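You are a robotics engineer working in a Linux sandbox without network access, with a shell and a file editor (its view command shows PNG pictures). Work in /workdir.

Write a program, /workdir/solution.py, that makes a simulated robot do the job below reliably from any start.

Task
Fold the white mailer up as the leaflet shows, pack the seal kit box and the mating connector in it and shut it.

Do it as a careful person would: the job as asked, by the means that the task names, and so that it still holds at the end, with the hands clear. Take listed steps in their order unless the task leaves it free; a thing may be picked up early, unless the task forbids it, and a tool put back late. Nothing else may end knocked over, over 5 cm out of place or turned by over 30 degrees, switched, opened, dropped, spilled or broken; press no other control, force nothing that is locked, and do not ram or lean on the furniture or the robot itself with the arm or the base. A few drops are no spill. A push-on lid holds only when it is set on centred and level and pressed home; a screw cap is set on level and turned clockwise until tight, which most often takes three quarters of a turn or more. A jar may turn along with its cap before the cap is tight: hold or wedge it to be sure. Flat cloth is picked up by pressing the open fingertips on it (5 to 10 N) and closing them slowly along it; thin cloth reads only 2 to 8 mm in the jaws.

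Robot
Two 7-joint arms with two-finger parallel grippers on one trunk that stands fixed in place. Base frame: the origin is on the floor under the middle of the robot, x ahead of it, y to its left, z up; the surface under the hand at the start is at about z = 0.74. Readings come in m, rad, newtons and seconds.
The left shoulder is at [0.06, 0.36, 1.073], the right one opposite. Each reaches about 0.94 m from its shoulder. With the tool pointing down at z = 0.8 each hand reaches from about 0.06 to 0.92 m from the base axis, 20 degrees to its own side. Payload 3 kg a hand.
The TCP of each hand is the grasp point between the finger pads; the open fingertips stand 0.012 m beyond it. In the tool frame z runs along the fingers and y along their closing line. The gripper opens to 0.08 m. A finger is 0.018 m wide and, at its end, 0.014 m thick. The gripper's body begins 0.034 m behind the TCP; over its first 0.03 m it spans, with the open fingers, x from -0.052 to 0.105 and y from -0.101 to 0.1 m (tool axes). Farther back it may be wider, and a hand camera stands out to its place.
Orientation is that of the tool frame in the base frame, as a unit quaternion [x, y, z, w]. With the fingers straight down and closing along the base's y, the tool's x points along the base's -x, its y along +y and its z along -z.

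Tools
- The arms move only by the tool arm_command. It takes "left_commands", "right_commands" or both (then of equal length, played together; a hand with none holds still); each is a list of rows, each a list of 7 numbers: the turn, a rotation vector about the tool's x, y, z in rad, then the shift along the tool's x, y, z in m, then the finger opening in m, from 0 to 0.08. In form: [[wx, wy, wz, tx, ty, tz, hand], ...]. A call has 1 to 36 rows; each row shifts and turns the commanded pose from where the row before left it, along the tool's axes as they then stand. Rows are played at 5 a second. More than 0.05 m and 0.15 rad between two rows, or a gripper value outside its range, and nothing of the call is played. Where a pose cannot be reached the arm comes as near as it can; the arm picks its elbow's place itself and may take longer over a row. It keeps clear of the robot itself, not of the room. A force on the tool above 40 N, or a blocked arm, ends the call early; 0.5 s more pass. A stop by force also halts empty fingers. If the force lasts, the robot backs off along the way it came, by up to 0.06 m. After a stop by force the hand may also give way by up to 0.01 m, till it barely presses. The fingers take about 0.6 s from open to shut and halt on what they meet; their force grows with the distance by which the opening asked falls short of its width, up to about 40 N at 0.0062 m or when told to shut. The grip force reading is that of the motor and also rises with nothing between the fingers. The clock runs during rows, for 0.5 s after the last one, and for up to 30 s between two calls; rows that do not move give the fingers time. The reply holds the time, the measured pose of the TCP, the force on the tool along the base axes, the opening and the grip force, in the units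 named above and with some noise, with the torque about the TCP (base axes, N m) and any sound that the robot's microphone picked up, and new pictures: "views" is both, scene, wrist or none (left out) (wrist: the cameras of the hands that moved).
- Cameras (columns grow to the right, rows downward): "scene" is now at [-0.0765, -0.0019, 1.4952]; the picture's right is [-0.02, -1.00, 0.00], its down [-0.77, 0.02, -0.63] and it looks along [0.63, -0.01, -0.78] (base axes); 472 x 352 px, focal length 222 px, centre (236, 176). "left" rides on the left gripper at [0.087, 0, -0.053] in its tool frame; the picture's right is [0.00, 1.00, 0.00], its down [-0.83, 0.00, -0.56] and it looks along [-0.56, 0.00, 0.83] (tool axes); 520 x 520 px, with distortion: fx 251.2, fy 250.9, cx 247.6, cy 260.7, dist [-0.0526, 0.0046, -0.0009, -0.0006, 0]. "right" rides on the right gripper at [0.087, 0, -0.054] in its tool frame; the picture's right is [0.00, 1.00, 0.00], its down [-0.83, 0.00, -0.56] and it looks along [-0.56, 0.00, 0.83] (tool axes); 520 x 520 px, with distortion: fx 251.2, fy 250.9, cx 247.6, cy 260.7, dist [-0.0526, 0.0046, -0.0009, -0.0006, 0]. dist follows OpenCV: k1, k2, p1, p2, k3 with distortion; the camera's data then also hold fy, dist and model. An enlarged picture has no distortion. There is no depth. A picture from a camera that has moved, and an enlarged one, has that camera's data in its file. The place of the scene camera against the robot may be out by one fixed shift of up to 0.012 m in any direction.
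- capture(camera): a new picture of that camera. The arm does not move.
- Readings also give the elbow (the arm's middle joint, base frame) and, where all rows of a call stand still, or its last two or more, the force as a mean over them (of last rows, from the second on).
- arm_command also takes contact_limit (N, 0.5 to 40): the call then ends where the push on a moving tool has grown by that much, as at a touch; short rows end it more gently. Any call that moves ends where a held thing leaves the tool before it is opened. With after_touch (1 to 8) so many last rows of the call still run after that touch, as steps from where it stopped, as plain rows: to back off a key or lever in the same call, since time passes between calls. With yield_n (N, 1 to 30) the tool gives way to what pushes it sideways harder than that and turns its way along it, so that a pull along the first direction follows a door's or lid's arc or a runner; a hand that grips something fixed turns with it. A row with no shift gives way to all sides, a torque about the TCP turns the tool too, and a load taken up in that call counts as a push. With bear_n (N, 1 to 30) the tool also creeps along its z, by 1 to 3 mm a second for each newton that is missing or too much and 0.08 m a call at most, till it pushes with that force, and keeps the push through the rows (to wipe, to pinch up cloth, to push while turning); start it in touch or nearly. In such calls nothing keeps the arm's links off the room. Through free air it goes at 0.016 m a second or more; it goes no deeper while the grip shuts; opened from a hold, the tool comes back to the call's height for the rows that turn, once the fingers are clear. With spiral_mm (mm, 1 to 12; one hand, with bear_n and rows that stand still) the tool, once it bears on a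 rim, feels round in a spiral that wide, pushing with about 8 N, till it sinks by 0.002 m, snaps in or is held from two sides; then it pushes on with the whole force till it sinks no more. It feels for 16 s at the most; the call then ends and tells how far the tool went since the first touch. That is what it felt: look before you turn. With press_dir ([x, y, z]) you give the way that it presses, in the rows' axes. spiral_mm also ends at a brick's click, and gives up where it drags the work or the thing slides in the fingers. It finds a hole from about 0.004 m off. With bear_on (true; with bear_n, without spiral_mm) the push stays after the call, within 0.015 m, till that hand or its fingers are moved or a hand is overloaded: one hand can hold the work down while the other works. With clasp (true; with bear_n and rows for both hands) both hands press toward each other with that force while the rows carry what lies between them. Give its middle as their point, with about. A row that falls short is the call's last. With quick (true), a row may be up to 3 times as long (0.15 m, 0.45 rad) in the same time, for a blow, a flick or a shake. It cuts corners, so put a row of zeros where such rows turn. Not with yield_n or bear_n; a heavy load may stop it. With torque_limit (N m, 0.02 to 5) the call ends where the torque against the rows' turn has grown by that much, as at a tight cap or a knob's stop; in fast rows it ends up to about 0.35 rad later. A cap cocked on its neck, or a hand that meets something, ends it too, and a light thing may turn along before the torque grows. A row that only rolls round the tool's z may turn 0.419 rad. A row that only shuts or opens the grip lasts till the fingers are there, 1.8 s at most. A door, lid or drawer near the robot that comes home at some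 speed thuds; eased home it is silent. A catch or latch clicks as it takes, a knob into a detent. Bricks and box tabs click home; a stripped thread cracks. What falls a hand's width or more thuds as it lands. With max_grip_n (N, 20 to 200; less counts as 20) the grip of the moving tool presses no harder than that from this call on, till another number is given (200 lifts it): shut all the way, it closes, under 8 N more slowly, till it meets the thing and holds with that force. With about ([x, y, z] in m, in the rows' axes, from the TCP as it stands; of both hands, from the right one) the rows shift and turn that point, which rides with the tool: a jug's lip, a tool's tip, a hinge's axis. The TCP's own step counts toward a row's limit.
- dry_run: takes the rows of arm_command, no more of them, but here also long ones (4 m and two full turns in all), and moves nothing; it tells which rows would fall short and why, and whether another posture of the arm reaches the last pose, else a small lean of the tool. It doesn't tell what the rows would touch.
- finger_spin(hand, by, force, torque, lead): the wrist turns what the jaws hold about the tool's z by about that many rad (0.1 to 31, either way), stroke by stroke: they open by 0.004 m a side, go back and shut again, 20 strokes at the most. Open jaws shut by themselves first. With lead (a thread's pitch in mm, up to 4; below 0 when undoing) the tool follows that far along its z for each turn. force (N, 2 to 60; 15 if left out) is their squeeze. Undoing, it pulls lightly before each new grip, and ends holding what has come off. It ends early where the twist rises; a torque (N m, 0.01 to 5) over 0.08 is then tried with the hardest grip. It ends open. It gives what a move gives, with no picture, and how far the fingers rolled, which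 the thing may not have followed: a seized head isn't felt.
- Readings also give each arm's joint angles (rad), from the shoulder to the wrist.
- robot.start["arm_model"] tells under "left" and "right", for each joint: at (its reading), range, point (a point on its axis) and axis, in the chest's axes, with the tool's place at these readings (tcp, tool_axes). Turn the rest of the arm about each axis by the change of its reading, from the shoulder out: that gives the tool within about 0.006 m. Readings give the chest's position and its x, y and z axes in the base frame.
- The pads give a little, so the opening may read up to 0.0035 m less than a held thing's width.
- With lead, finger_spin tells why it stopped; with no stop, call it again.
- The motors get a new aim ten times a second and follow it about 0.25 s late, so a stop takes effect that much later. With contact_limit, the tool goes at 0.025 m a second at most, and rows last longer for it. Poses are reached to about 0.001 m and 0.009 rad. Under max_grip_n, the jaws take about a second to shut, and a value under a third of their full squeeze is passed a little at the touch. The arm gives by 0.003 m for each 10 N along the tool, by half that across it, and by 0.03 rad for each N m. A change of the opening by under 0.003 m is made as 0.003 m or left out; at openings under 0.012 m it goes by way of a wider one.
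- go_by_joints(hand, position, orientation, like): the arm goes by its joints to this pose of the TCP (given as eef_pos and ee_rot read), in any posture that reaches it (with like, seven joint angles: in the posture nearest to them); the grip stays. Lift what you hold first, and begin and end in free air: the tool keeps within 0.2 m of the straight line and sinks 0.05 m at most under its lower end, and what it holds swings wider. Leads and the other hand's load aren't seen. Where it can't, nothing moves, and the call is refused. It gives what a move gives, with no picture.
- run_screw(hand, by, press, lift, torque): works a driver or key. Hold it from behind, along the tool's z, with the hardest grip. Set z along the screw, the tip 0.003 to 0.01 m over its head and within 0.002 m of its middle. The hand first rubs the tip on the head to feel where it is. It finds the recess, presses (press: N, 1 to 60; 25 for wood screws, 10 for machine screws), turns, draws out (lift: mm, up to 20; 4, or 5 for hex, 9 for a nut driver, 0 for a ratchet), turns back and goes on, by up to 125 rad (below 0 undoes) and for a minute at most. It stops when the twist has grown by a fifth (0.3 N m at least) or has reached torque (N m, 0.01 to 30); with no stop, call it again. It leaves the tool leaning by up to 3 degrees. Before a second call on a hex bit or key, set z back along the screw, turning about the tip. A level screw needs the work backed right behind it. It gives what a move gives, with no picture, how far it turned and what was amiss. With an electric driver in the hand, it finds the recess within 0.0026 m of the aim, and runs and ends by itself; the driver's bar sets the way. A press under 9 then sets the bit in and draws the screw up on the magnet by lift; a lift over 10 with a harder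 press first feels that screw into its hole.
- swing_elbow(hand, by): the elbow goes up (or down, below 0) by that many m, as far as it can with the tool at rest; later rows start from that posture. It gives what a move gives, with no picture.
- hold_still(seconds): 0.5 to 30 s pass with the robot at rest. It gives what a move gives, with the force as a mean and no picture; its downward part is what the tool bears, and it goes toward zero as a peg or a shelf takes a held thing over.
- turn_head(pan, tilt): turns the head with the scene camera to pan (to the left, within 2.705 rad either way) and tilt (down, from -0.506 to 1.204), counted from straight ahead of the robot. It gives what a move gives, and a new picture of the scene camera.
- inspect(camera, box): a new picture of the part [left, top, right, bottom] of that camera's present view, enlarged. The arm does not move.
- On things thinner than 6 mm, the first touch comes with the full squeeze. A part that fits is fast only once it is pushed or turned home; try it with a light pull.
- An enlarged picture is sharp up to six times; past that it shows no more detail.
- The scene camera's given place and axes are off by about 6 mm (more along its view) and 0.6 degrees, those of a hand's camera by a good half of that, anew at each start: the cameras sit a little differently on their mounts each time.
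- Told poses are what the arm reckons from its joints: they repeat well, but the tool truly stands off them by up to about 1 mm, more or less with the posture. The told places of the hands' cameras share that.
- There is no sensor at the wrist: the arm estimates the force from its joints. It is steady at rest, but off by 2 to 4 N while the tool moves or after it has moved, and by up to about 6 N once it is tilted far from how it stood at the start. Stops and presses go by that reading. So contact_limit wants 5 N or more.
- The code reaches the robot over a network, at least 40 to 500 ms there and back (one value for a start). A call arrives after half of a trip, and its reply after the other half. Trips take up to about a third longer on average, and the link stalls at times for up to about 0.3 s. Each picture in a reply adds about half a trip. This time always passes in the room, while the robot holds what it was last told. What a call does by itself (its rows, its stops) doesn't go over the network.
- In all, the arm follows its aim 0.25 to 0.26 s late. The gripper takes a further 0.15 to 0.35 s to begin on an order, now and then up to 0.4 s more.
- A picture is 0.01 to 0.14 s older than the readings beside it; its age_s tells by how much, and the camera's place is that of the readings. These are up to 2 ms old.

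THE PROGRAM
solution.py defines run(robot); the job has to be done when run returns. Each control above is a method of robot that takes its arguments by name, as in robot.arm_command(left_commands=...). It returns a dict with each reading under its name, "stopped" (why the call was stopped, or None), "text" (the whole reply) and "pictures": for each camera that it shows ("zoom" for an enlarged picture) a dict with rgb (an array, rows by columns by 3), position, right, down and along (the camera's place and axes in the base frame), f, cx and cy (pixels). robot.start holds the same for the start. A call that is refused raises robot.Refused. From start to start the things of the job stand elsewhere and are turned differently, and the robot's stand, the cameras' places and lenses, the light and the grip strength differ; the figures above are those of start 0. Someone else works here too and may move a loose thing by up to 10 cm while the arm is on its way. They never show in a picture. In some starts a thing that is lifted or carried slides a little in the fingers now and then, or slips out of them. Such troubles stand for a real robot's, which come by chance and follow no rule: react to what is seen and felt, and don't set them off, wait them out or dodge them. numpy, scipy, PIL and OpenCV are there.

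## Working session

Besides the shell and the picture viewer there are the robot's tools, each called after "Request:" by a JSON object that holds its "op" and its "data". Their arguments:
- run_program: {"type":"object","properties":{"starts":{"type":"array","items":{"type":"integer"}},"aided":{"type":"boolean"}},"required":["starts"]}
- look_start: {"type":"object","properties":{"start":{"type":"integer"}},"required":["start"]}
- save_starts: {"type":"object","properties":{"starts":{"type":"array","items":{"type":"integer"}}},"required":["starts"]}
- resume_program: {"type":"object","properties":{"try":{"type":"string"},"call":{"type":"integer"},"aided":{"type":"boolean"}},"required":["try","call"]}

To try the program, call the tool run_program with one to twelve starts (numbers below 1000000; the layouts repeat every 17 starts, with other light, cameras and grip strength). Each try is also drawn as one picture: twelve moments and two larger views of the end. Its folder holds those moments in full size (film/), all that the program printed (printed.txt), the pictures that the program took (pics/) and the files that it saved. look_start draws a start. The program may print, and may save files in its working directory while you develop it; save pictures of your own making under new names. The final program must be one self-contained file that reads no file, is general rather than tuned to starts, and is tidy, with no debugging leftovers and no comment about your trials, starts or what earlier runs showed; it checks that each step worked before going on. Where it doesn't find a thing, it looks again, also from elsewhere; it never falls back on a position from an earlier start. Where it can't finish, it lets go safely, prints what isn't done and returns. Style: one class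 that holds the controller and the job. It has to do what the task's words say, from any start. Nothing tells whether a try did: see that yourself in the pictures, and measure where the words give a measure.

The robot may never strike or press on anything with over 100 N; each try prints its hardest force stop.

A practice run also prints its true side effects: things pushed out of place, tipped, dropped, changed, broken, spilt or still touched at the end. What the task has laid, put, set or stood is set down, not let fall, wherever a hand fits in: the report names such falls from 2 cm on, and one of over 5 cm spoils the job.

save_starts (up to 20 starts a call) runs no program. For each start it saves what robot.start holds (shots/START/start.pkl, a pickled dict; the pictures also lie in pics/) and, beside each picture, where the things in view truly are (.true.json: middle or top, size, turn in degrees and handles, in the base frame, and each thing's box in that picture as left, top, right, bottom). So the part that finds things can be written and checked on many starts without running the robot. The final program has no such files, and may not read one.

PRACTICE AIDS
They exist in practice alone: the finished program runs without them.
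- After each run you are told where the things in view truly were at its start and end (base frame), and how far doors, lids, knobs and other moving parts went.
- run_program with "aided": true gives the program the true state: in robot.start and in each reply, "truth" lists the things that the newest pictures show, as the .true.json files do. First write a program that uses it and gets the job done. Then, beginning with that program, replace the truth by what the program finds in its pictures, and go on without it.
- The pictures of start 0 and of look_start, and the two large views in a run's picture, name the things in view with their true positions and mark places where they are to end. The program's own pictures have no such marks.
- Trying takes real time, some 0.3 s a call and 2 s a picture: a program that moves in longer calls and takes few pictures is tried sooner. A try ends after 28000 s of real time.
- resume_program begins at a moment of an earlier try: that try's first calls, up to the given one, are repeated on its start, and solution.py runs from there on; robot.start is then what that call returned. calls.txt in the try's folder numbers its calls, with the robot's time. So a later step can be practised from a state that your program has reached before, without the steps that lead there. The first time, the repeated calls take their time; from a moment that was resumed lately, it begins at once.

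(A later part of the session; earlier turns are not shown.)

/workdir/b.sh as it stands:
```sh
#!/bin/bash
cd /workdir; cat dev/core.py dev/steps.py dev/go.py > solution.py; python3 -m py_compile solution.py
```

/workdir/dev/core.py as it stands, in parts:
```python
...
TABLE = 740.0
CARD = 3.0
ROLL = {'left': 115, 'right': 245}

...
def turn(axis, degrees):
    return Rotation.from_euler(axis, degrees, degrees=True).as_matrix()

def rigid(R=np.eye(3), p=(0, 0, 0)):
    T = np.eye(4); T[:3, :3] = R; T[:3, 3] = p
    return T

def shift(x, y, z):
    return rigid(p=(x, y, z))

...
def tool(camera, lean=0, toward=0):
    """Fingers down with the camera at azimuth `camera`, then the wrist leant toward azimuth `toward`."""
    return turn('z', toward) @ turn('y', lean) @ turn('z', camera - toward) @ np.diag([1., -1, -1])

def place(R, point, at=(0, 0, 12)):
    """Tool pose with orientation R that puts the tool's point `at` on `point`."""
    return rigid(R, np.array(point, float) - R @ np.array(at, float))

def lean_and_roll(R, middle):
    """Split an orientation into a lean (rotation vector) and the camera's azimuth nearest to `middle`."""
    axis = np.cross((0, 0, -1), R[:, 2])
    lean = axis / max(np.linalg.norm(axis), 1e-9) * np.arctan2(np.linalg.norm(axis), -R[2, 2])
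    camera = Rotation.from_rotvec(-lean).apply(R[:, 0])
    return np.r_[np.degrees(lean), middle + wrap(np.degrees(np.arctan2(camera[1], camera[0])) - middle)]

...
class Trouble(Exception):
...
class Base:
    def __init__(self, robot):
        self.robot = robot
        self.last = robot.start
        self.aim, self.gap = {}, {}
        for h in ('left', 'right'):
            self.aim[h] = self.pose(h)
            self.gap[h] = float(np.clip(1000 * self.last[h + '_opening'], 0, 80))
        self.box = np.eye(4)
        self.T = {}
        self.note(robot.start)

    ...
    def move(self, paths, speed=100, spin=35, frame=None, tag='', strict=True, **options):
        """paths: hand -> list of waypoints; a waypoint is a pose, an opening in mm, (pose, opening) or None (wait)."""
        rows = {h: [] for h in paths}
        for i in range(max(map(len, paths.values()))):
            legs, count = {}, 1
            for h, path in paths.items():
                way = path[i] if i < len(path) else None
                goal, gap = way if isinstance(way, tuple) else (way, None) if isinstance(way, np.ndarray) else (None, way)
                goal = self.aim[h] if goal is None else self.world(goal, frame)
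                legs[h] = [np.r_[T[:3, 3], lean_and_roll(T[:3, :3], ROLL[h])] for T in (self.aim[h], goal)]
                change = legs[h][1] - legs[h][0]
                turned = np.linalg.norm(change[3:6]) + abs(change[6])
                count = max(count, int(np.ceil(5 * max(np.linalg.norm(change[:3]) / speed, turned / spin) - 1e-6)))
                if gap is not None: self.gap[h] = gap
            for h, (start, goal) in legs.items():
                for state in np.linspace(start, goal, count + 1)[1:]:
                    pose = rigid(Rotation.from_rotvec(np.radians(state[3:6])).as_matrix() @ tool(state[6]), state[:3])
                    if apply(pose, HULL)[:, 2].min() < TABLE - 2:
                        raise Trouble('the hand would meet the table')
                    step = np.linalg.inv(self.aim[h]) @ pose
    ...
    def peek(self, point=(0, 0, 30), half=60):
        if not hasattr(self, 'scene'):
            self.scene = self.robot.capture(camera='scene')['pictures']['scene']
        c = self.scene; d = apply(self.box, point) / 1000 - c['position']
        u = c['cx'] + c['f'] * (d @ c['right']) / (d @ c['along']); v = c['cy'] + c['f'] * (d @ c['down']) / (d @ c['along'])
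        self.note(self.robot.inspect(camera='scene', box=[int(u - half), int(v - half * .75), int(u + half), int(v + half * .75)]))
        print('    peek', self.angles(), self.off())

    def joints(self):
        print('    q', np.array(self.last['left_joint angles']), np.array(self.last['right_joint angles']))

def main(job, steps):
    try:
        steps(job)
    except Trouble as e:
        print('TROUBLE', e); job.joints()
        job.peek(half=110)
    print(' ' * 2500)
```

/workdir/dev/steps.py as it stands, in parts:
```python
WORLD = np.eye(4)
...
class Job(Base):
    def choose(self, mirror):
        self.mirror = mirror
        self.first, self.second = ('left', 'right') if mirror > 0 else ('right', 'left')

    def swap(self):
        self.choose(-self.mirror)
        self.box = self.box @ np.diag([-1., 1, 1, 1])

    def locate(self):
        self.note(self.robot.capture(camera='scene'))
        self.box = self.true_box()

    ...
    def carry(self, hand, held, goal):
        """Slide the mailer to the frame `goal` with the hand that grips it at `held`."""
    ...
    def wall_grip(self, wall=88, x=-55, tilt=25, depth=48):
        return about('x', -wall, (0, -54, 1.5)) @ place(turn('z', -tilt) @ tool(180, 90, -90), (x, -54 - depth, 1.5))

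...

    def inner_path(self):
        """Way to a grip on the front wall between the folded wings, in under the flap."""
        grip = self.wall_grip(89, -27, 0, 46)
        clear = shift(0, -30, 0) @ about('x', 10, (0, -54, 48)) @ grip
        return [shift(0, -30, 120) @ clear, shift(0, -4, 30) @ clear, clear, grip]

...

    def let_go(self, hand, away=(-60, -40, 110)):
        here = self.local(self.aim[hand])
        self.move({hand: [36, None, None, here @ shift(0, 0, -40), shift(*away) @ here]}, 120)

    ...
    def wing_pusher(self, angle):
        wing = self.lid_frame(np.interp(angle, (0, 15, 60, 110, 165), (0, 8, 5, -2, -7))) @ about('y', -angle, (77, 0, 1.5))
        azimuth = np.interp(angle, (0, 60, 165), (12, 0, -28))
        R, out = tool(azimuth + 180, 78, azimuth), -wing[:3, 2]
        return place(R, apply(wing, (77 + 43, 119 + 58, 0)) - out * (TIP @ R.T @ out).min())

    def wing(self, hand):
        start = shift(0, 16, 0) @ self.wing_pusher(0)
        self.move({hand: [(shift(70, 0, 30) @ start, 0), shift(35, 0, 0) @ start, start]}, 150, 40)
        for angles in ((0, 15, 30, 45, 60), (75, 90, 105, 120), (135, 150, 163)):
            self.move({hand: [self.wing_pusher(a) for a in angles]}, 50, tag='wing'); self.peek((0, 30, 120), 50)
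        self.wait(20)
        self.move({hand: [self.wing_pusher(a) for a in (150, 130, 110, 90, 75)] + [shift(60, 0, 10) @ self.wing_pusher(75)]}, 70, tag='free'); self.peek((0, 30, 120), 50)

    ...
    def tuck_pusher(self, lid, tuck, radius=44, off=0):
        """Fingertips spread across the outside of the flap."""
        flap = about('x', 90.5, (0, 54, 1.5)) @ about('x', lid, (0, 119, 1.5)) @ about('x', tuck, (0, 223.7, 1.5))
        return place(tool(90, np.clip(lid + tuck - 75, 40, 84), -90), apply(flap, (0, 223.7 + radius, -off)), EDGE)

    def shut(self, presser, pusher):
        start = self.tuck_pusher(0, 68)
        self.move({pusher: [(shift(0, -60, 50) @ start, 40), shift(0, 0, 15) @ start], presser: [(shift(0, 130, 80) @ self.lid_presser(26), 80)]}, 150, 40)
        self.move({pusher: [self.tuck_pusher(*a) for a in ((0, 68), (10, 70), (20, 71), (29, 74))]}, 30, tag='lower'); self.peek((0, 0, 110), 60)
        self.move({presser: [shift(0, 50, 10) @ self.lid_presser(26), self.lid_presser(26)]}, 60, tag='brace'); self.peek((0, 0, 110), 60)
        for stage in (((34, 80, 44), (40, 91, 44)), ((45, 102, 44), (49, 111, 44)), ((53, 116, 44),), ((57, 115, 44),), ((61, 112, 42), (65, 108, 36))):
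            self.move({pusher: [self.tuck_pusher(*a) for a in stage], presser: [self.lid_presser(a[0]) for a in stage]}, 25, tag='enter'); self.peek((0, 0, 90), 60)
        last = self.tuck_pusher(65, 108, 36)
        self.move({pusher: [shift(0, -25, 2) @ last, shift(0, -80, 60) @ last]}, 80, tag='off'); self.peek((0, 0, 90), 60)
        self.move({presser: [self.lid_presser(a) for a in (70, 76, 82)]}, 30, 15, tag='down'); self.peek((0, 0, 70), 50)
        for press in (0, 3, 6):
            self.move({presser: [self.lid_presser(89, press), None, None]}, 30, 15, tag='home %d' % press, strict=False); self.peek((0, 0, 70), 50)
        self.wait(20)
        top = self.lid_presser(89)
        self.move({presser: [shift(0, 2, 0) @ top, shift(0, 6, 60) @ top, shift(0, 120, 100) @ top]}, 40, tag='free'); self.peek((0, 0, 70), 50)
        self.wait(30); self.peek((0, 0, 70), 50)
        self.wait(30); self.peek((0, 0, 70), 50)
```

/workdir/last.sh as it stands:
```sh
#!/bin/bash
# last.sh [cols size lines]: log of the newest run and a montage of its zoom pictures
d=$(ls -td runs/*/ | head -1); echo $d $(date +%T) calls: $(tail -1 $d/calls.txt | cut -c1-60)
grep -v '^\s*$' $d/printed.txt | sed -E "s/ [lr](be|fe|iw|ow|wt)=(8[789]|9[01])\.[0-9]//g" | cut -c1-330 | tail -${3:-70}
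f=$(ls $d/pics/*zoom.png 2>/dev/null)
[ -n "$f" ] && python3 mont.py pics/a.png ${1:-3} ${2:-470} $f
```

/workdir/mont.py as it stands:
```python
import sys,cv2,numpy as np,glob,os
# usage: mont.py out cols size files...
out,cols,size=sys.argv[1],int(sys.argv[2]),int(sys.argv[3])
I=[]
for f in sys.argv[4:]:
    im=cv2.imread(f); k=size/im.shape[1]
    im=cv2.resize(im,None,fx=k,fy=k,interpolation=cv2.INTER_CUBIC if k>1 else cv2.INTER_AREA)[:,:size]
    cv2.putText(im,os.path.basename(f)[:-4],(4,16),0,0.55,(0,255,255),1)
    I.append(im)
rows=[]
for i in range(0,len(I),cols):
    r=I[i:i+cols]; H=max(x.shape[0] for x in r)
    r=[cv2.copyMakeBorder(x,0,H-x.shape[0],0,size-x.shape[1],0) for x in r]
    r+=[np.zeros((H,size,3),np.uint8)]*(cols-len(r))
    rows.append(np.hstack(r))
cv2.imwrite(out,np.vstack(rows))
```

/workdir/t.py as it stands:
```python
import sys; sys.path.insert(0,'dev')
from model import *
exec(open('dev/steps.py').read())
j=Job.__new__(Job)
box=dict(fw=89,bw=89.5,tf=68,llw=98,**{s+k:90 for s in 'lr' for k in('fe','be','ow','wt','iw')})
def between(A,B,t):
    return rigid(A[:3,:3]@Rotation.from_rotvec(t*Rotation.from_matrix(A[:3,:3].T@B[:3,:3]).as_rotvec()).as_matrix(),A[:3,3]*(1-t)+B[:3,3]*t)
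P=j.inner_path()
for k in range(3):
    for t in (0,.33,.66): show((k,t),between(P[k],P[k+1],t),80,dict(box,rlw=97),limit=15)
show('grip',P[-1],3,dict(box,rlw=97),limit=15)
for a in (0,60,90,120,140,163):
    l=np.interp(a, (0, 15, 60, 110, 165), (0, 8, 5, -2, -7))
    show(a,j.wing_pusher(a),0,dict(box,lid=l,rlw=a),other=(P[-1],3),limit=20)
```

View /workdir/runs/048_start12/film.png

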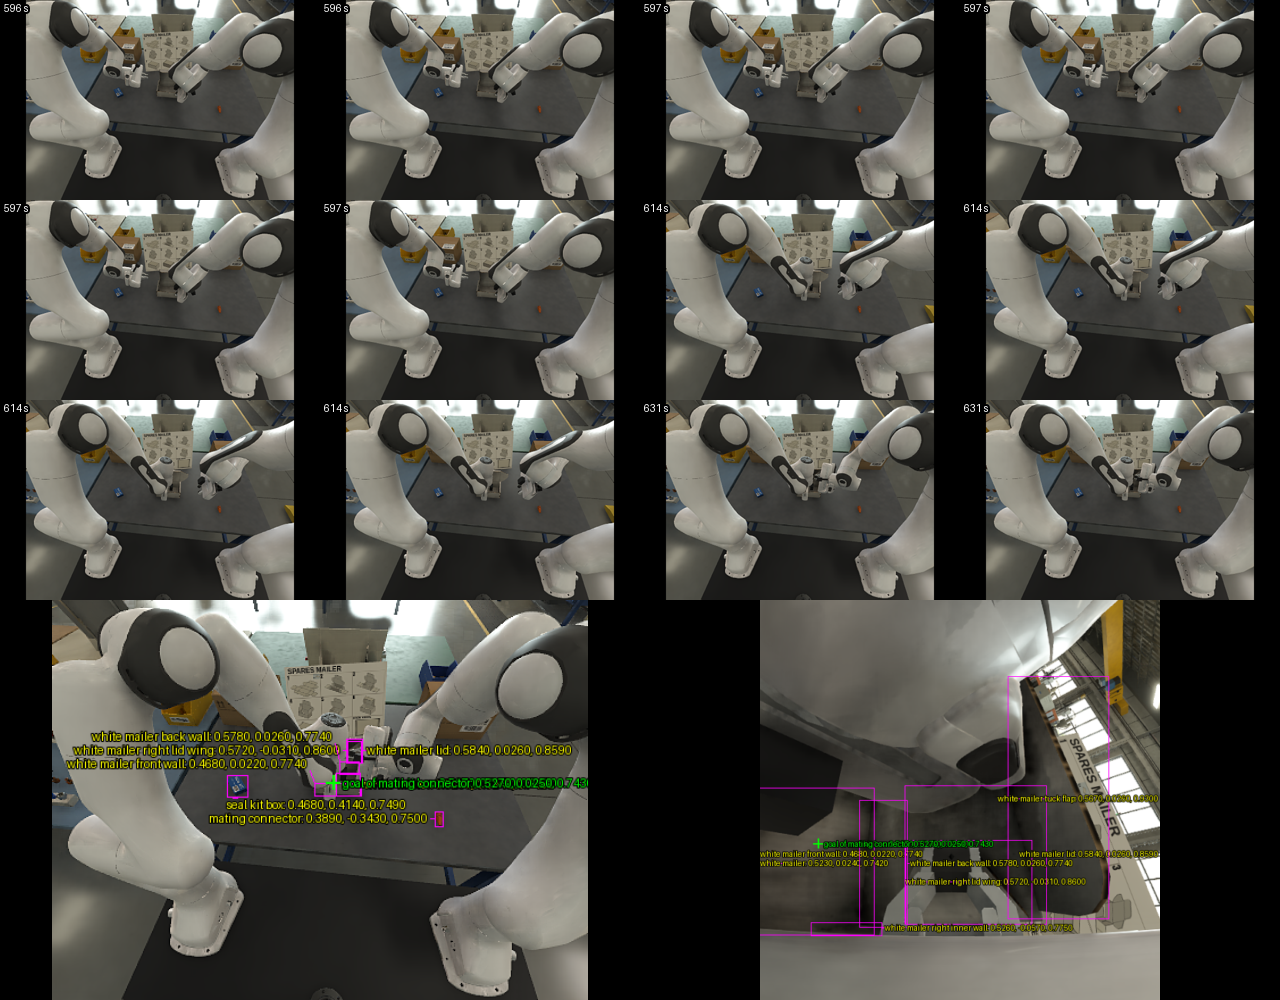

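```bash
cd /workdir && python3 - <<'E'
s=open('dev/steps.py').read()
i=s.index("    def inner_path(");k=s.index("    def let_go(")
s=s[:i]+'''    def side_path(self):
        """Way to a grip on a side wall that passes outside the folded wing."""
        grip = place(tool(-90, 12, -90), (-85, -33, 48))
        return [shift(-50, -20, 110) @ grip, shift(-30, -5, 25) @ grip, shift(-30, 0, 0) @ grip, grip]

    def take_side_wall(self, hand):
        path = self.side_path()
        self.move({hand: [(path[0], 80)]}, 200, 50)
        self.move({hand: path[1:] + [0, None, None, None, None]}, 60, tag='take')

    def leave_side_wall(self, hand):
        self.move({hand: [80, None, None, None, None] + self.side_path()[-2::-1]}, 80, tag='leave')

'''+s[k:]
open('dev/steps.py','w').write(s)
E
sed -i 's/inner_path/side_path/' t.py; python3 t.py | cut -c1-170; cat > dev/go.py <<'E'
def steps(j):
    j.choose(-1); j.locate()
    j.box = rigid(turn('z', -90), (520, 20, TABLE)) @ np.diag([-1., 1, 1, 1])
    A, B = j.first, j.second
    j.gap[A] = 0
    j.move({A: [j.wall_grip()]})
    j.let_go(A, (-130, -40, 110)); j.joints()
    j.swap(); A, B = j.first, j.second
    j.take_side_wall(A); j.joints(); j.peek()
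    j.wing(B); j.joints()
    j.move({B: [(place(tool(120, 30, -90), (480, -380, TABLE + 200)), 40)]}, 150, 40, frame=WORLD); j.joints()
    j.carry(A, j.side_path()[-1], rigid(turn('z', -5), (540, 20, TABLE))); j.joints()
    j.leave_side_wall(A); j.joints()
    j.move({A: [place(tool(230), (-140, -20, 240)), place(tool(180, 30, 90), (-20, 190, 240))]}, 150, 40); j.joints()
    j.peek(); j.locate()
    j.shut(A, B); j.joints()
def run(robot): main(Job(robot), steps)
E
./b.sh
```

```text
(0, 0) 
(0, 0.33) 
(0, 0.66) 
(1, 0) tip-/lwt=6.4 tip-/liw=6.5 tip-/fw=8.3 tip-/lfe=11.1 tip-/low=12.5
(1, 0.33) tip-/liw=5.0 tip-/lwt=5.0 tip-/fw=7.6 tip-/lfe=8.5 tip-/low=11.7
(1, 0.66) tip-/liw=5.0 tip-/lwt=5.0 tip-/fw=7.5 tip-/lfe=8.5 tip-/low=11.7
(2, 0) tip-/liw=5.0 tip-/lwt=5.0 mid-/fw=7.4 tip-/lfe=8.5 tip-/low=11.7
(2, 0.33) mid-/fw=7.4 tip-/liw=14.9 tip-/lwt=14.9
(2, 0.66) mid-/fw=7.4 blk/llw=8.5
grip tip-/liw=-3.5 tip+/low=-3.2 tip+/lwt=-1.6 tip-/lwt=-1.5 blk/llw=-1.1 tip+/lfe=-0.0 tip-/lfe=0.0 tip-/low=3.2 tip+/liw=3.5 mid-/fw=7.4 tip+/fw=8.3
0 tip-/rlw=3.0 tip+/rlw=16.4
60 tip-/rlw=1.9 tip+/rlw=8.7
90 tip-/rlw=0.2 tip+/rlw=2.4
120 tip+/rlw=-0.7 tip-/rlw=2.4
140 tip+/rlw=-1.2 tip-/rlw=5.2 tip+/lid=17.8
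163 tip+/rlw=-0.6 tip+/lid=7.4 tip-/rlw=8.1 body/other=15.0 body/lid=17.3 cam/tf=17.5 body/rlw=17.6 blk/row=19.8 blk/rwt=19.8 tip-/lid=20.0
```

```bash
cd /workdir && sed -i 's/shift(-30, -5, 25) @ grip, shift(-30, 0, 0) @ grip/shift(-22, -2, 25) @ grip, shift(-22, 0, 0) @ grip/' dev/steps.py && ./b.sh
```

```text
(no output)
```

Request:
{"op": "resume_program", "data": {"try": "044_start12", "call": 185, "aided": true}}

```text
start 12: the program ran to its end; ended at 628 s after 14 calls; force stops 1, the hardest at 51 N; side effects: spares box right dust is still touched; spares box left side is still touched; spares box left inner is still touched; spares box right roll is still touched; picture: runs/049_start12/film.png
truly, at the start (base frame, m): white mailer middle [0.43, -0.058, 0.741], turned -157.0 degrees; seal kit box middle [0.468, 0.414, 0.749], turned -141.0 degrees; white mailer inside top [0.432, -0.062, 0.743], turned -157.0 degrees; mating connector middle [0.389, -0.343, 0.75], turned 89.0 degrees; white mailer left lid wing middle [0.591, -0.176, 0.741], turned to 0.0 degrees (shut 90.0, open 0.0); white mailer tuck flap middle [0.53, -0.29, 0.741], turned to -0.0 degrees (shut 90.0, open 0.0); white mailer lid middle [0.498, -0.216, 0.741], turned to -0.0 degrees (shut 90.0, open 0.0); white mailer left front ear middle [0.497, 0.063, 0.741], turned to -0.0 degrees (shut 90.0, open 0.0); white mailer left back ear middle [0.564, -0.094, 0.741], turned to 0.0 degrees (shut 90.0, open 0.0); white mailer left inner wall middle [0.607, 0.018, 0.741], turned to 0.0 degrees (shut 90.0, open 0.0); white mailer back wall middle [0.465, -0.138, 0.741], turned to -0.0 degrees (shut 90.0, open 0.0); white mailer left wall top middle [0.575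, 0.004, 0.741], turned to 0.0 degrees (shut 90.0, open 0.0); white mailer right lid wing middle [0.406, -0.256, 0.741], turned to 0.0 degrees (shut 90.0, open 0.0); white mailer left outer wall middle [0.542, -0.011, 0.741], turned to -0.0 degrees (shut 90.0, open 0.0); white mailer front wall middle [0.396, 0.021, 0.741], turned to 0.0 degrees (shut 90.0, open 0.0); white mailer right back ear middle [0.364, -0.18, 0.741], turned to 0.0 degrees (shut 90.0, open 0.0)
truly, at the end (base frame, m): white mailer middle [0.527, 0.019, 0.742], turned -87.0 degrees; seal kit box middle [0.468, 0.414, 0.749], turned -141.0 degrees; white mailer inside top [0.53, 0.019, 0.743], turned -87.0 degrees; mating connector middle [0.389, -0.343, 0.75], turned 89.0 degrees; white mailer left wall top middle [0.522, 0.104, 0.807], turned to 89.2 degrees (shut 90.0, open 0.0); white mailer right lid wing middle [0.577, -0.036, 0.86], turned to 145.8 degrees (shut 90.0, open 0.0); white mailer left inner wall middle [0.522, 0.101, 0.775], turned to 91.2 degrees (shut 90.0, open 0.0); white mailer left outer wall middle [0.522, 0.107, 0.775], turned to 89.6 degrees (shut 90.0, open 0.0); white mailer tuck flap middle [0.567, 0.021, 0.925], turned to 67.4 degrees (shut 90.0, open 0.0); white mailer lid middle [0.587, 0.022, 0.859], turned to -4.2 degrees (shut 90.0, open 0.0); white mailer left back ear middle [0.553, 0.105, 0.774], turned to 89.5 degrees (shut 90.0, open 0.0); white mailer front wall middle [0.473, 0.016, 0.774], turned to 90.9 degrees (shut 90.0, open 0.0); white mailer right wall top middle [0.531, -0.066, 0.807], turned to 89.2 degrees (shut 90.0, open 0.0); white mailer left lid wing middle [0.56, 0.094, 0.861], turned to 98.9 degrees (shut 90.0, open 0.0); white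 mailer right inner wall middle [0.531, -0.063, 0.775], turned to 91.2 degrees (shut 90.0, open 0.0); white mailer right outer wall middle [0.531, -0.07, 0.774], turned to 89.6 degrees (shut 90.0, open 0.0)
truly, parts that move: white mailer left lid wing turns from 90 (shut) to 0 (open) degrees: 0 at the start, 0 to 104.6 on the way, 98.9 at the end; white mailer tuck flap turns from 90 (shut) to 0 (open) degrees: -0 at the start, -0 to 67.6 on the way, 67.4 at the end; white mailer lid turns from 90 (shut) to 0 (open) degrees: -0 at the start, -4.2 to 1.7 on the way, -4.2 at the end; white mailer left front ear turns from 90 (shut) to 0 (open) degrees: -0 at the start, -0 to 90 on the way, 89.5 at the end; white mailer left back ear turns from 90 (shut) to 0 (open) degrees: 0 at the start, 0 to 90 on the way, 89.5 at the end; white mailer left inner wall turns from 90 (shut) to 0 (open) degrees: 0 at the start, 0 to 91.3 on the way, 91.2 at the end; white mailer back wall turns from 90 (shut) to 0 (open) degrees: -0 at the start, -0 to 89.4 on the way, 89.4 at the end; white mailer left wall top turns from 90 (shut) to 0 (open) degrees: 0 at the start, 0 to 89.6 on the way, 89.2 at the end
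```

```bash
cd /workdir && ./last.sh 6 270 90 | grep -v peek | cut -c1-230; grep peek $(ls -td runs/*/ | head -1)/printed.txt | tail -3
```

```text
runs/049_start12/ 20:23:28 calls: 199 627.9 s inspect
    q [-0.19  0.44  0.17  2.33  1.51  1.29  0.39] [ 0.43 -0.13  0.02  2.75  0.94  0.48 -1.97]
[611] take l: e=[-0.1 -0.3  0.1] F=[0 0 2] g=9.6 | bw=89.2 fw=89.2 llw=100.5 tf=67.6 off(0,-1,-0)
    q [ 0.33  0.39  0.12  2.44 -0.82  0.18  1.24] [ 0.42 -0.13  0.02  2.74  0.94  0.48 -1.97]
[621] wing r: e=[ 0.2  0.4 -0.6] F=[0 3 0] g=0.0 | fw=89.4 llw=104.6 rlw=49.9 off(1,-2,-1) z=2 tilt=1
[624] wing r: e=[ 2.4 -0.3 -1. ] F=[ 3  2 -1] g=0.0 | fw=89.4 llw=104.2 rlw=117.6 off(-0,0,0) z=2 tilt=2
[628] wing r: e=[-4.9 -9.7 16. ] F=[-3 -3  7] g=0.0 | fw=90.9 llw=99.0 lid=-4.2 rlw=146.3 tf=67.4 off(1,7,3) stopped in row 15 (right hand): the force on the tool passed its limit at 51 N (the readings are from after the stop); th
TROUBLE stopped in row 15 (right hand): the force on the tool passed its limit at 51 N (the readings are from after the stop); the commanded pose is now the measured one
    q [ 0.34  0.39  0.12  2.43 -0.81  0.19  1.26] [ 0.48  0.39 -0.04  2.34  2.34  1.03 -0.67]
    peek fw=89.4 lbe=89.8 lfe=89.8 liw=91.2 llw=104.6 low=90.3 lwt=89.2 rfe=89.5 riw=91.2 rlw=49.9 row=89.6 rwt=88.2 off(1,-2,-1) z=2 tilt=1
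    peek fw=89.4 lbe=90.0 lfe=90.0 liw=90.8 llw=104.2 low=90.4 lwt=89.6 riw=91.2 rlw=117.6 row=89.6 rwt=88.2 off(-0,0,0) z=2 tilt=2
    peek fw=90.9 lbe=89.5 lfe=89.5 liw=91.2 llw=98.9 low=89.6 lwt=89.2 lid=-4.2 riw=91.2 rlw=145.9 rwt=89.2 tf=67.4 off(1,7,3)
```

```bash
cd /workdir && python3 - <<'E'
s=open('dev/core.py').read()
s=s.replace('''                legs[h] = [np.r_[T[:3, 3], lean_and_roll(T[:3, :3], ROLL[h])] for T in (self.aim[h], goal)]
                change = legs[h][1] - legs[h][0]
''','''                start = np.r_[self.aim[h][:3, 3], lean_and_roll(self.aim[h][:3, :3], self.roll[h])]
                end = np.r_[goal[:3, 3], lean_and_roll(goal[:3, :3], start[6])]
                if abs(end[6] - start[6]) > 45:
                    end[3:] = lean_and_roll(goal[:3, :3], ROLL[h])
                legs[h], self.roll[h], change = (start, end), end[6], end - start
''')
s=s.replace("self.aim, self.gap = {}, {}","self.aim, self.gap, self.roll = {}, {}, dict(left=130, right=230)")
s=s.replace("ROLL = {'left': 115, 'right': 245}","ROLL = {'left': 130, 'right': 230}")
open('dev/core.py','w').write(s)
E
sed -i 's/(12, 0, -28))/(12, 0, -31))/' dev/steps.py; ./b.sh; grep -n "tool(" dev/steps.py | cut -c1-170
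```

```text
32:                R = tool(side, 16, side)
44:        hold = tool(-90, 47, 90)
46:            return place(tool(0, lean, -90), (x, 54 - radius * cos(angle), 0.5 + radius * sin(angle)), PAD)
57:            return shift(0, 0, lift) @ about('x', -base, (0, 54, 1.5)) @ about('x', -wall, (0, -54, 1.5)) @ place(tool(0, 90, -90), (x, -54 - 51, 1.5))
79:        hold = tool(180, 24, 180)
84:            return place(tool(-90, lean, 0), (x or depth, 54 + s * cos(angle) + clear * sin(angle), 1.5 + s * sin(angle) - clear * cos(angle)), (0, -40, 12))
98:        return about('x', -wall, (0, -54, 1.5)) @ place(turn('z', -tilt) @ tool(180, 90, -90), (x, -54 - depth, 1.5))
114:            return self.ear_pusher(tool(azimuth + 180, np.interp(angle, (45, 90), (62, 50)), azimuth), 1, 87, angle, 36)
116:            return self.ear_pusher(tool(-90, 25, -70), 1, wall, angle, 24)
118:            return self.ear_pusher(tool(-90, 20, 0), -1, 87, angle, 30)
131:        R = tool(180, 62, 0)
141:            return place(tool(180 + roll, lean, 0), apply(panel, (88.2 + radius, -8, 0)), corner), gap
144:            return place(tool(-90, np.degrees(np.arctan2(d[1], -d[0])), 0), (middle[0], -8, middle[1])), float(np.hypot(*d))
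167:        grip = place(tool(-90, 12, -90), (-85, -33, 48))
187:        return [(place(tool(0, 28, 0), (25, y + gap / 2, z), NEAR), gap) for y, z, gap in way]
200:        R, out = tool(azimuth + 180, 78, azimuth), -wing[:3, 2]
216:        return place(tool(180, slope + np.degrees(np.arcsin(-above / 80)), 90), heel, (0, 40, 12))
221:        return place(tool(90, np.clip(lid + tuck - 75, 40, 84), -90), apply(flap, (0, 223.7 + radius, -off)), EDGE)
```

Request:
{"op": "resume_program", "data": {"try": "044_start12", "call": 185, "aided": true}}

```text
start 12: the program ran to its end; ended at 689 s after 36 calls; force stops 1, the hardest at 48 N; side effects: spares box front is still touched; picture: runs/050_start12/film.png
truly, at the start (base frame, m): white mailer middle [0.43, -0.058, 0.741], turned -157.0 degrees; seal kit box middle [0.468, 0.414, 0.749], turned -141.0 degrees; white mailer inside top [0.432, -0.062, 0.743], turned -157.0 degrees; mating connector middle [0.389, -0.343, 0.75], turned 89.0 degrees; white mailer left lid wing middle [0.591, -0.176, 0.741], turned to 0.0 degrees (shut 90.0, open 0.0); white mailer tuck flap middle [0.53, -0.29, 0.741], turned to -0.0 degrees (shut 90.0, open 0.0); white mailer lid middle [0.498, -0.216, 0.741], turned to -0.0 degrees (shut 90.0, open 0.0); white mailer left front ear middle [0.497, 0.063, 0.741], turned to -0.0 degrees (shut 90.0, open 0.0); white mailer left back ear middle [0.564, -0.094, 0.741], turned to 0.0 degrees (shut 90.0, open 0.0); white mailer left inner wall middle [0.607, 0.018, 0.741], turned to 0.0 degrees (shut 90.0, open 0.0); white mailer back wall middle [0.465, -0.138, 0.741], turned to -0.0 degrees (shut 90.0, open 0.0); white mailer left wall top middle [0.575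, 0.004, 0.741], turned to 0.0 degrees (shut 90.0, open 0.0); white mailer right lid wing middle [0.406, -0.256, 0.741], turned to 0.0 degrees (shut 90.0, open 0.0); white mailer left outer wall middle [0.542, -0.011, 0.741], turned to -0.0 degrees (shut 90.0, open 0.0); white mailer front wall middle [0.396, 0.021, 0.741], turned to 0.0 degrees (shut 90.0, open 0.0); white mailer right back ear middle [0.364, -0.18, 0.741], turned to 0.0 degrees (shut 90.0, open 0.0)
truly, at the end (base frame, m): white mailer middle [0.536, -0.048, 0.741], turned -5.0 degrees; seal kit box middle [0.468, 0.414, 0.749], turned -141.0 degrees; white mailer inside top [0.537, -0.044, 0.743], turned -5.0 degrees; mating connector middle [0.389, -0.343, 0.75], turned 89.0 degrees; white mailer lid middle [0.541, 0.002, 0.859], turned to 1.4 degrees (shut 90.0, open 0.0); white mailer tuck flap middle [0.538, -0.027, 0.921], turned to 67.4 degrees (shut 90.0, open 0.0); white mailer right lid wing middle [0.612, -0.028, 0.858], turned to 97.6 degrees (shut 90.0, open 0.0); white mailer left lid wing middle [0.466, -0.015, 0.858], turned to 98.7 degrees (shut 90.0, open 0.0); white mailer back wall middle [0.541, 0.005, 0.774], turned to 91.0 degrees (shut 90.0, open 0.0); white mailer right wall top middle [0.621, -0.056, 0.807], turned to 88.1 degrees (shut 90.0, open 0.0); white mailer left wall top middle [0.451, -0.041, 0.807], turned to 87.9 degrees (shut 90.0, open 0.0); white mailer front wall middle [0.531, -0.102, 0.774], turned to 90.9 degrees (shut 90.0, open 0.0); white mailer right inner wall middle [0.617, -0.056, 0.775], turned to 91.3 degrees (shut 90.0, open 0.0); white mailer left inner wall middle [0.455, -0.041, 0.775], turned to 91.5 degrees (shut 90.0, open 0.0); white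 mailer left outer wall middle [0.448, -0.04, 0.774], turned to 89.6 degrees (shut 90.0, open 0.0); white mailer right front ear middle [0.618, -0.085, 0.772], turned to 89.5 degrees (shut 90.0, open 0.0)
truly, parts that move: white mailer left lid wing turns from 90 (shut) to 0 (open) degrees: 0 at the start, 0 to 104.5 on the way, 98.7 at the end; white mailer tuck flap turns from 90 (shut) to 0 (open) degrees: -0 at the start, -0 to 67.9 on the way, 67.4 at the end; white mailer lid turns from 90 (shut) to 0 (open) degrees: -0 at the start, -4.5 to 7.6 on the way, 1.4 at the end; white mailer left front ear turns from 90 (shut) to 0 (open) degrees: -0 at the start, -0 to 90 on the way, 89.5 at the end; white mailer left back ear turns from 90 (shut) to 0 (open) degrees: 0 at the start, 0 to 90 on the way, 89.5 at the end; white mailer left inner wall turns from 90 (shut) to 0 (open) degrees: 0 at the start, 0 to 91.5 on the way, 91.5 at the end; white mailer back wall turns from 90 (shut) to 0 (open) degrees: -0 at the start, -0 to 91.2 on the way, 91 at the end; white mailer left wall top turns from 90 (shut) to 0 (open) degrees: 0 at the start, 0 to 89.6 on the way, 87.9 at the end
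```

```bash
cd /workdir && ./last.sh 6 270 90 | grep -v peek | cut -c1-230; grep peek $(ls -td runs/*/ | head -1)/printed.txt | tail -3
```

```text
runs/050_start12/ 20:29:00 calls: 221 688.6 s inspect
    q [-0.19  0.44  0.17  2.33  1.51  1.29  0.39] [ 0.43 -0.13  0.02  2.75  0.94  0.48 -1.97]
[611] take l: e=[ 0.6 -0.4 -0.1] F=[0 1 2] g=9.6 | bw=89.3 fw=89.2 llw=100.5 tf=67.6 off(1,0,0)
    q [ 0.33  0.39  0.12  2.44 -0.82  0.18  1.24] [ 0.43 -0.13  0.02  2.74  0.94  0.48 -1.97]
[622] wing r: e=[ 0.4 -0.2 -0.4] F=[1 2 0] g=0.0 | fw=89.4 llw=104.4 rlw=50.9 off(1,-1,-1) z=2 tilt=1
[624] wing r: e=[ 1.9 -0.2 -1.1] F=[ 3  1 -1] g=0.0 | fw=89.4 llw=104.1 rlw=116.5 off(-0,1,1) z=2 tilt=2
[626] wing r: e=[ 0.7 -0.2 -0. ] F=[2 0 0] g=0.0 | fw=89.4 llw=102.1 lid=-4.5 rlw=163.2 tf=67.6 off(0,2,1) z=2 tilt=1
[651] free r: e=[ 0.8 -0.  -0.1] F=[-1  1  0] g=0.0 | bw=89.2 fw=89.4 llw=100.4 rlw=98.0 off(0,1,0)
    q [ 0.33  0.39  0.12  2.44 -0.82  0.18  1.24] [ 0.15  0.44 -0.08  2.33  1.65  1.36  0.39]
    q [ 0.33  0.39  0.12  2.44 -0.82  0.18  1.24] [ 0.06 -0.11 -0.29  2.55  0.62  0.93  0.39]
[659] carry l: e=[ 0.3 -0.3  0.5] F=[1 2 3] g=9.5 | bw=89.4 fw=89.4 llw=100.5 tf=67.5 off(-1,20,85)
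    q [ 1.46  0.62 -0.65  2.14  0.34  0.68  2.07] [ 0.06 -0.11 -0.29  2.55  0.62  0.92  0.39]
[663] leave l: e=[-0.1 -0.4  0.4] F=[1 0 2] g=79.6 | bw=89.4 fw=89.4 llw=99.0 rlw=97.6 tf=67.5 off(0,0,0)
    q [ 2.03  0.51 -1.17  2.22  0.41  0.91  2.07] [ 0.06 -0.11 -0.29  2.55  0.62  0.92  0.39]
    q [ 2.34  0.05 -2.19  2.35  0.73  0.93 -0.43] [ 0.06 -0.11 -0.29  2.55  0.62  0.92  0.39]
[677] lower r: e=[ 0.6 -0.7 -0.2] F=[ 0  1 -2] g=40.0 | bw=90.3 fw=89.4 llw=98.9 rlw=97.6 tf=67.9 off(1,-0,0)
[681] brace l: e=[-0.5 -0.7  0. ] F=[ 0  0 -1] g=79.6 | bw=91.2 llw=98.8 lid=2.4 rlw=97.6 tf=67.6 off(-0,-33,-0)
[683] enter r: e=[-0.2  0.3 -1. ] F=[0 0 0] g=40.0 l: e=[-0.9 -0.6  0.5] F=[1 0 1] g=79.6 | bw=91.1 fw=89.5 llw=98.8 rlw=97.6 tf=67.6 off(-1,-52,0)
[686] enter r: e=[0.6 0.3 6.1] F=[-3  1 20] g=40.0 l: e=[-0.8 -0.2  0.8] F=[1 0 1] g=79.6 | bw=91.1 fw=91.2 llw=98.8 lid=3.3 rlw=97.6 tf=67.5 off(-1,-60,0)
[687] enter r: e=[ 0.9 -0.7 11. ] F=[-7 -4 35] g=40.0 l: e=[-1.2 -0.2  1.8] F=[0 0 2] g=79.6 | bw=91.2 fw=91.2 llw=98.8 lid=7.6 rlw=97.6 tf=67.5 off(-1,-60,0)
[688] enter r: e=[ 2.8  1.2 16.8] F=[0 0 0] g=40.0 l: e=[-0.4  0.8  1.4] F=[ 2 -2  0] g=79.6 | bw=91.1 fw=90.9 llw=98.7 rlw=97.6 tf=67.4 off(2,-68,-0) stopped in row 2 (right hand): the force on the tool passed its limit at 48 N (
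TROUBLE stopped in row 2 (right hand): the force on the tool passed its limit at 48 N (the readings are from after the stop); the commanded pose is now the measured one
    q [ 2.72 -0.7  -2.24  2.24  0.66  0.31 -0.4 ] [0.18 0.57 0.15 2.21 1.87 1.19 0.32]
    peek bw=91.1 fw=91.2 liw=91.5 llw=98.8 low=89.6 lwt=87.9 lid=3.3 riw=91.3 rlw=97.6 row=89.6 rwt=88.1 tf=67.5 off(-1,-60,0)
    peek bw=91.2 fw=91.2 liw=91.5 llw=98.8 low=89.6 lwt=87.9 lid=7.6 riw=91.3 rlw=97.6 row=89.6 rwt=88.1 tf=67.5 off(-1,-60,0)
    peek bw=91.0 fw=90.9 lbe=89.5 liw=91.5 llw=98.7 lwt=87.9 riw=91.3 rlw=97.6 row=89.6 rwt=88.1 tf=67.4 off(2,-69,-0)
```

```bash
cd /workdir && python3 - <<'E'
s=open('/workdir/dev/steps.py').read()
s=s.replace("return place(tool(180, slope + np","return place(tool(0, slope + np").replace("heel, (0, 40, 12))","heel, (0, -40, 12))")
s=s.replace("start = self.tuck_pusher(0, 68)","start = self.tuck_pusher(0, 68, 40)")
s=s.replace("""self.move({pusher: [self.tuck_pusher(*a) for a in ((0, 68), (10, 70), (20, 71), (29, 74))]}, 30, tag='lower'); self.peek((0, 0, 110), 60)""",
"""for stage in (((0, 68), (1, 88)), ((8, 88), (18, 84)), ((29, 80),)):
            self.move({pusher: [self.tuck_pusher(*a, 40) for a in stage]}, 25, tag='lower'); self.peek((0, 0, 110), 60)
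        if self.T['lid']['now'] < 20: raise Trouble('lid')""")
s=s.replace("(((34, 80, 44), (40, 91, 44)), ((45, 102, 44), (49, 111, 44)), ((53, 116, 44),), ((57, 115, 44),), ((61, 112, 42), (65, 108, 36)))","(((34, 84, 40), (40, 93, 41)), ((45, 103, 42), (49, 111, 43)), ((53, 116, 44),), ((57, 115, 44),), ((61, 112, 42), (65, 108, 36)))")
open('/workdir/dev/steps.py','w').write(s)
E
sed -n 200,210p runs/050_start12/calls.txt | tr '\n' ';'
cat > dev/go.py <<'E'
def steps(j):
    j.choose(1); j.locate()
    j.box = rigid(turn('z', -90), (520, 20, TABLE))
    A, B = j.first, j.second
    j.gap[A] = 0
    j.move({A: [j.side_path()[-1]], B: [(place(tool(180, 30, -90), (480, -330, TABLE + 200)), 80) and None]})
    j.move({B: [(place(tool(180, 30, -90), (480, -330, TABLE + 200)), 80)]}, 150, 40, frame=WORLD); j.joints()
    j.carry(A, j.side_path()[-1], rigid(turn('z', -175), (510, 0, TABLE))); j.joints()
    j.leave_side_wall(A); j.joints()
    j.move({A: [place(tool(-90, 20, -90), (-60, -170, 200)), place(tool(90, 40, -90), (0, -130, 230))]}, 150, 50); j.joints()
    j.peek(); j.locate()
    j.shut(B, A); j.joints()
def run(robot): main(Job(robot), steps)
E
./b.sh
```

```text
200 647.4 s hold_still;201 651.1 s arm_command;202 651.3 s inspect;203 654.4 s arm_command;204 658.7 s arm_command;205 663.2 s arm_command;206 667.3 s arm_command;207 667.5 s inspect;208 667.8 s capture;209 672.5 s arm_command;210 677.0 s arm_command;
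```

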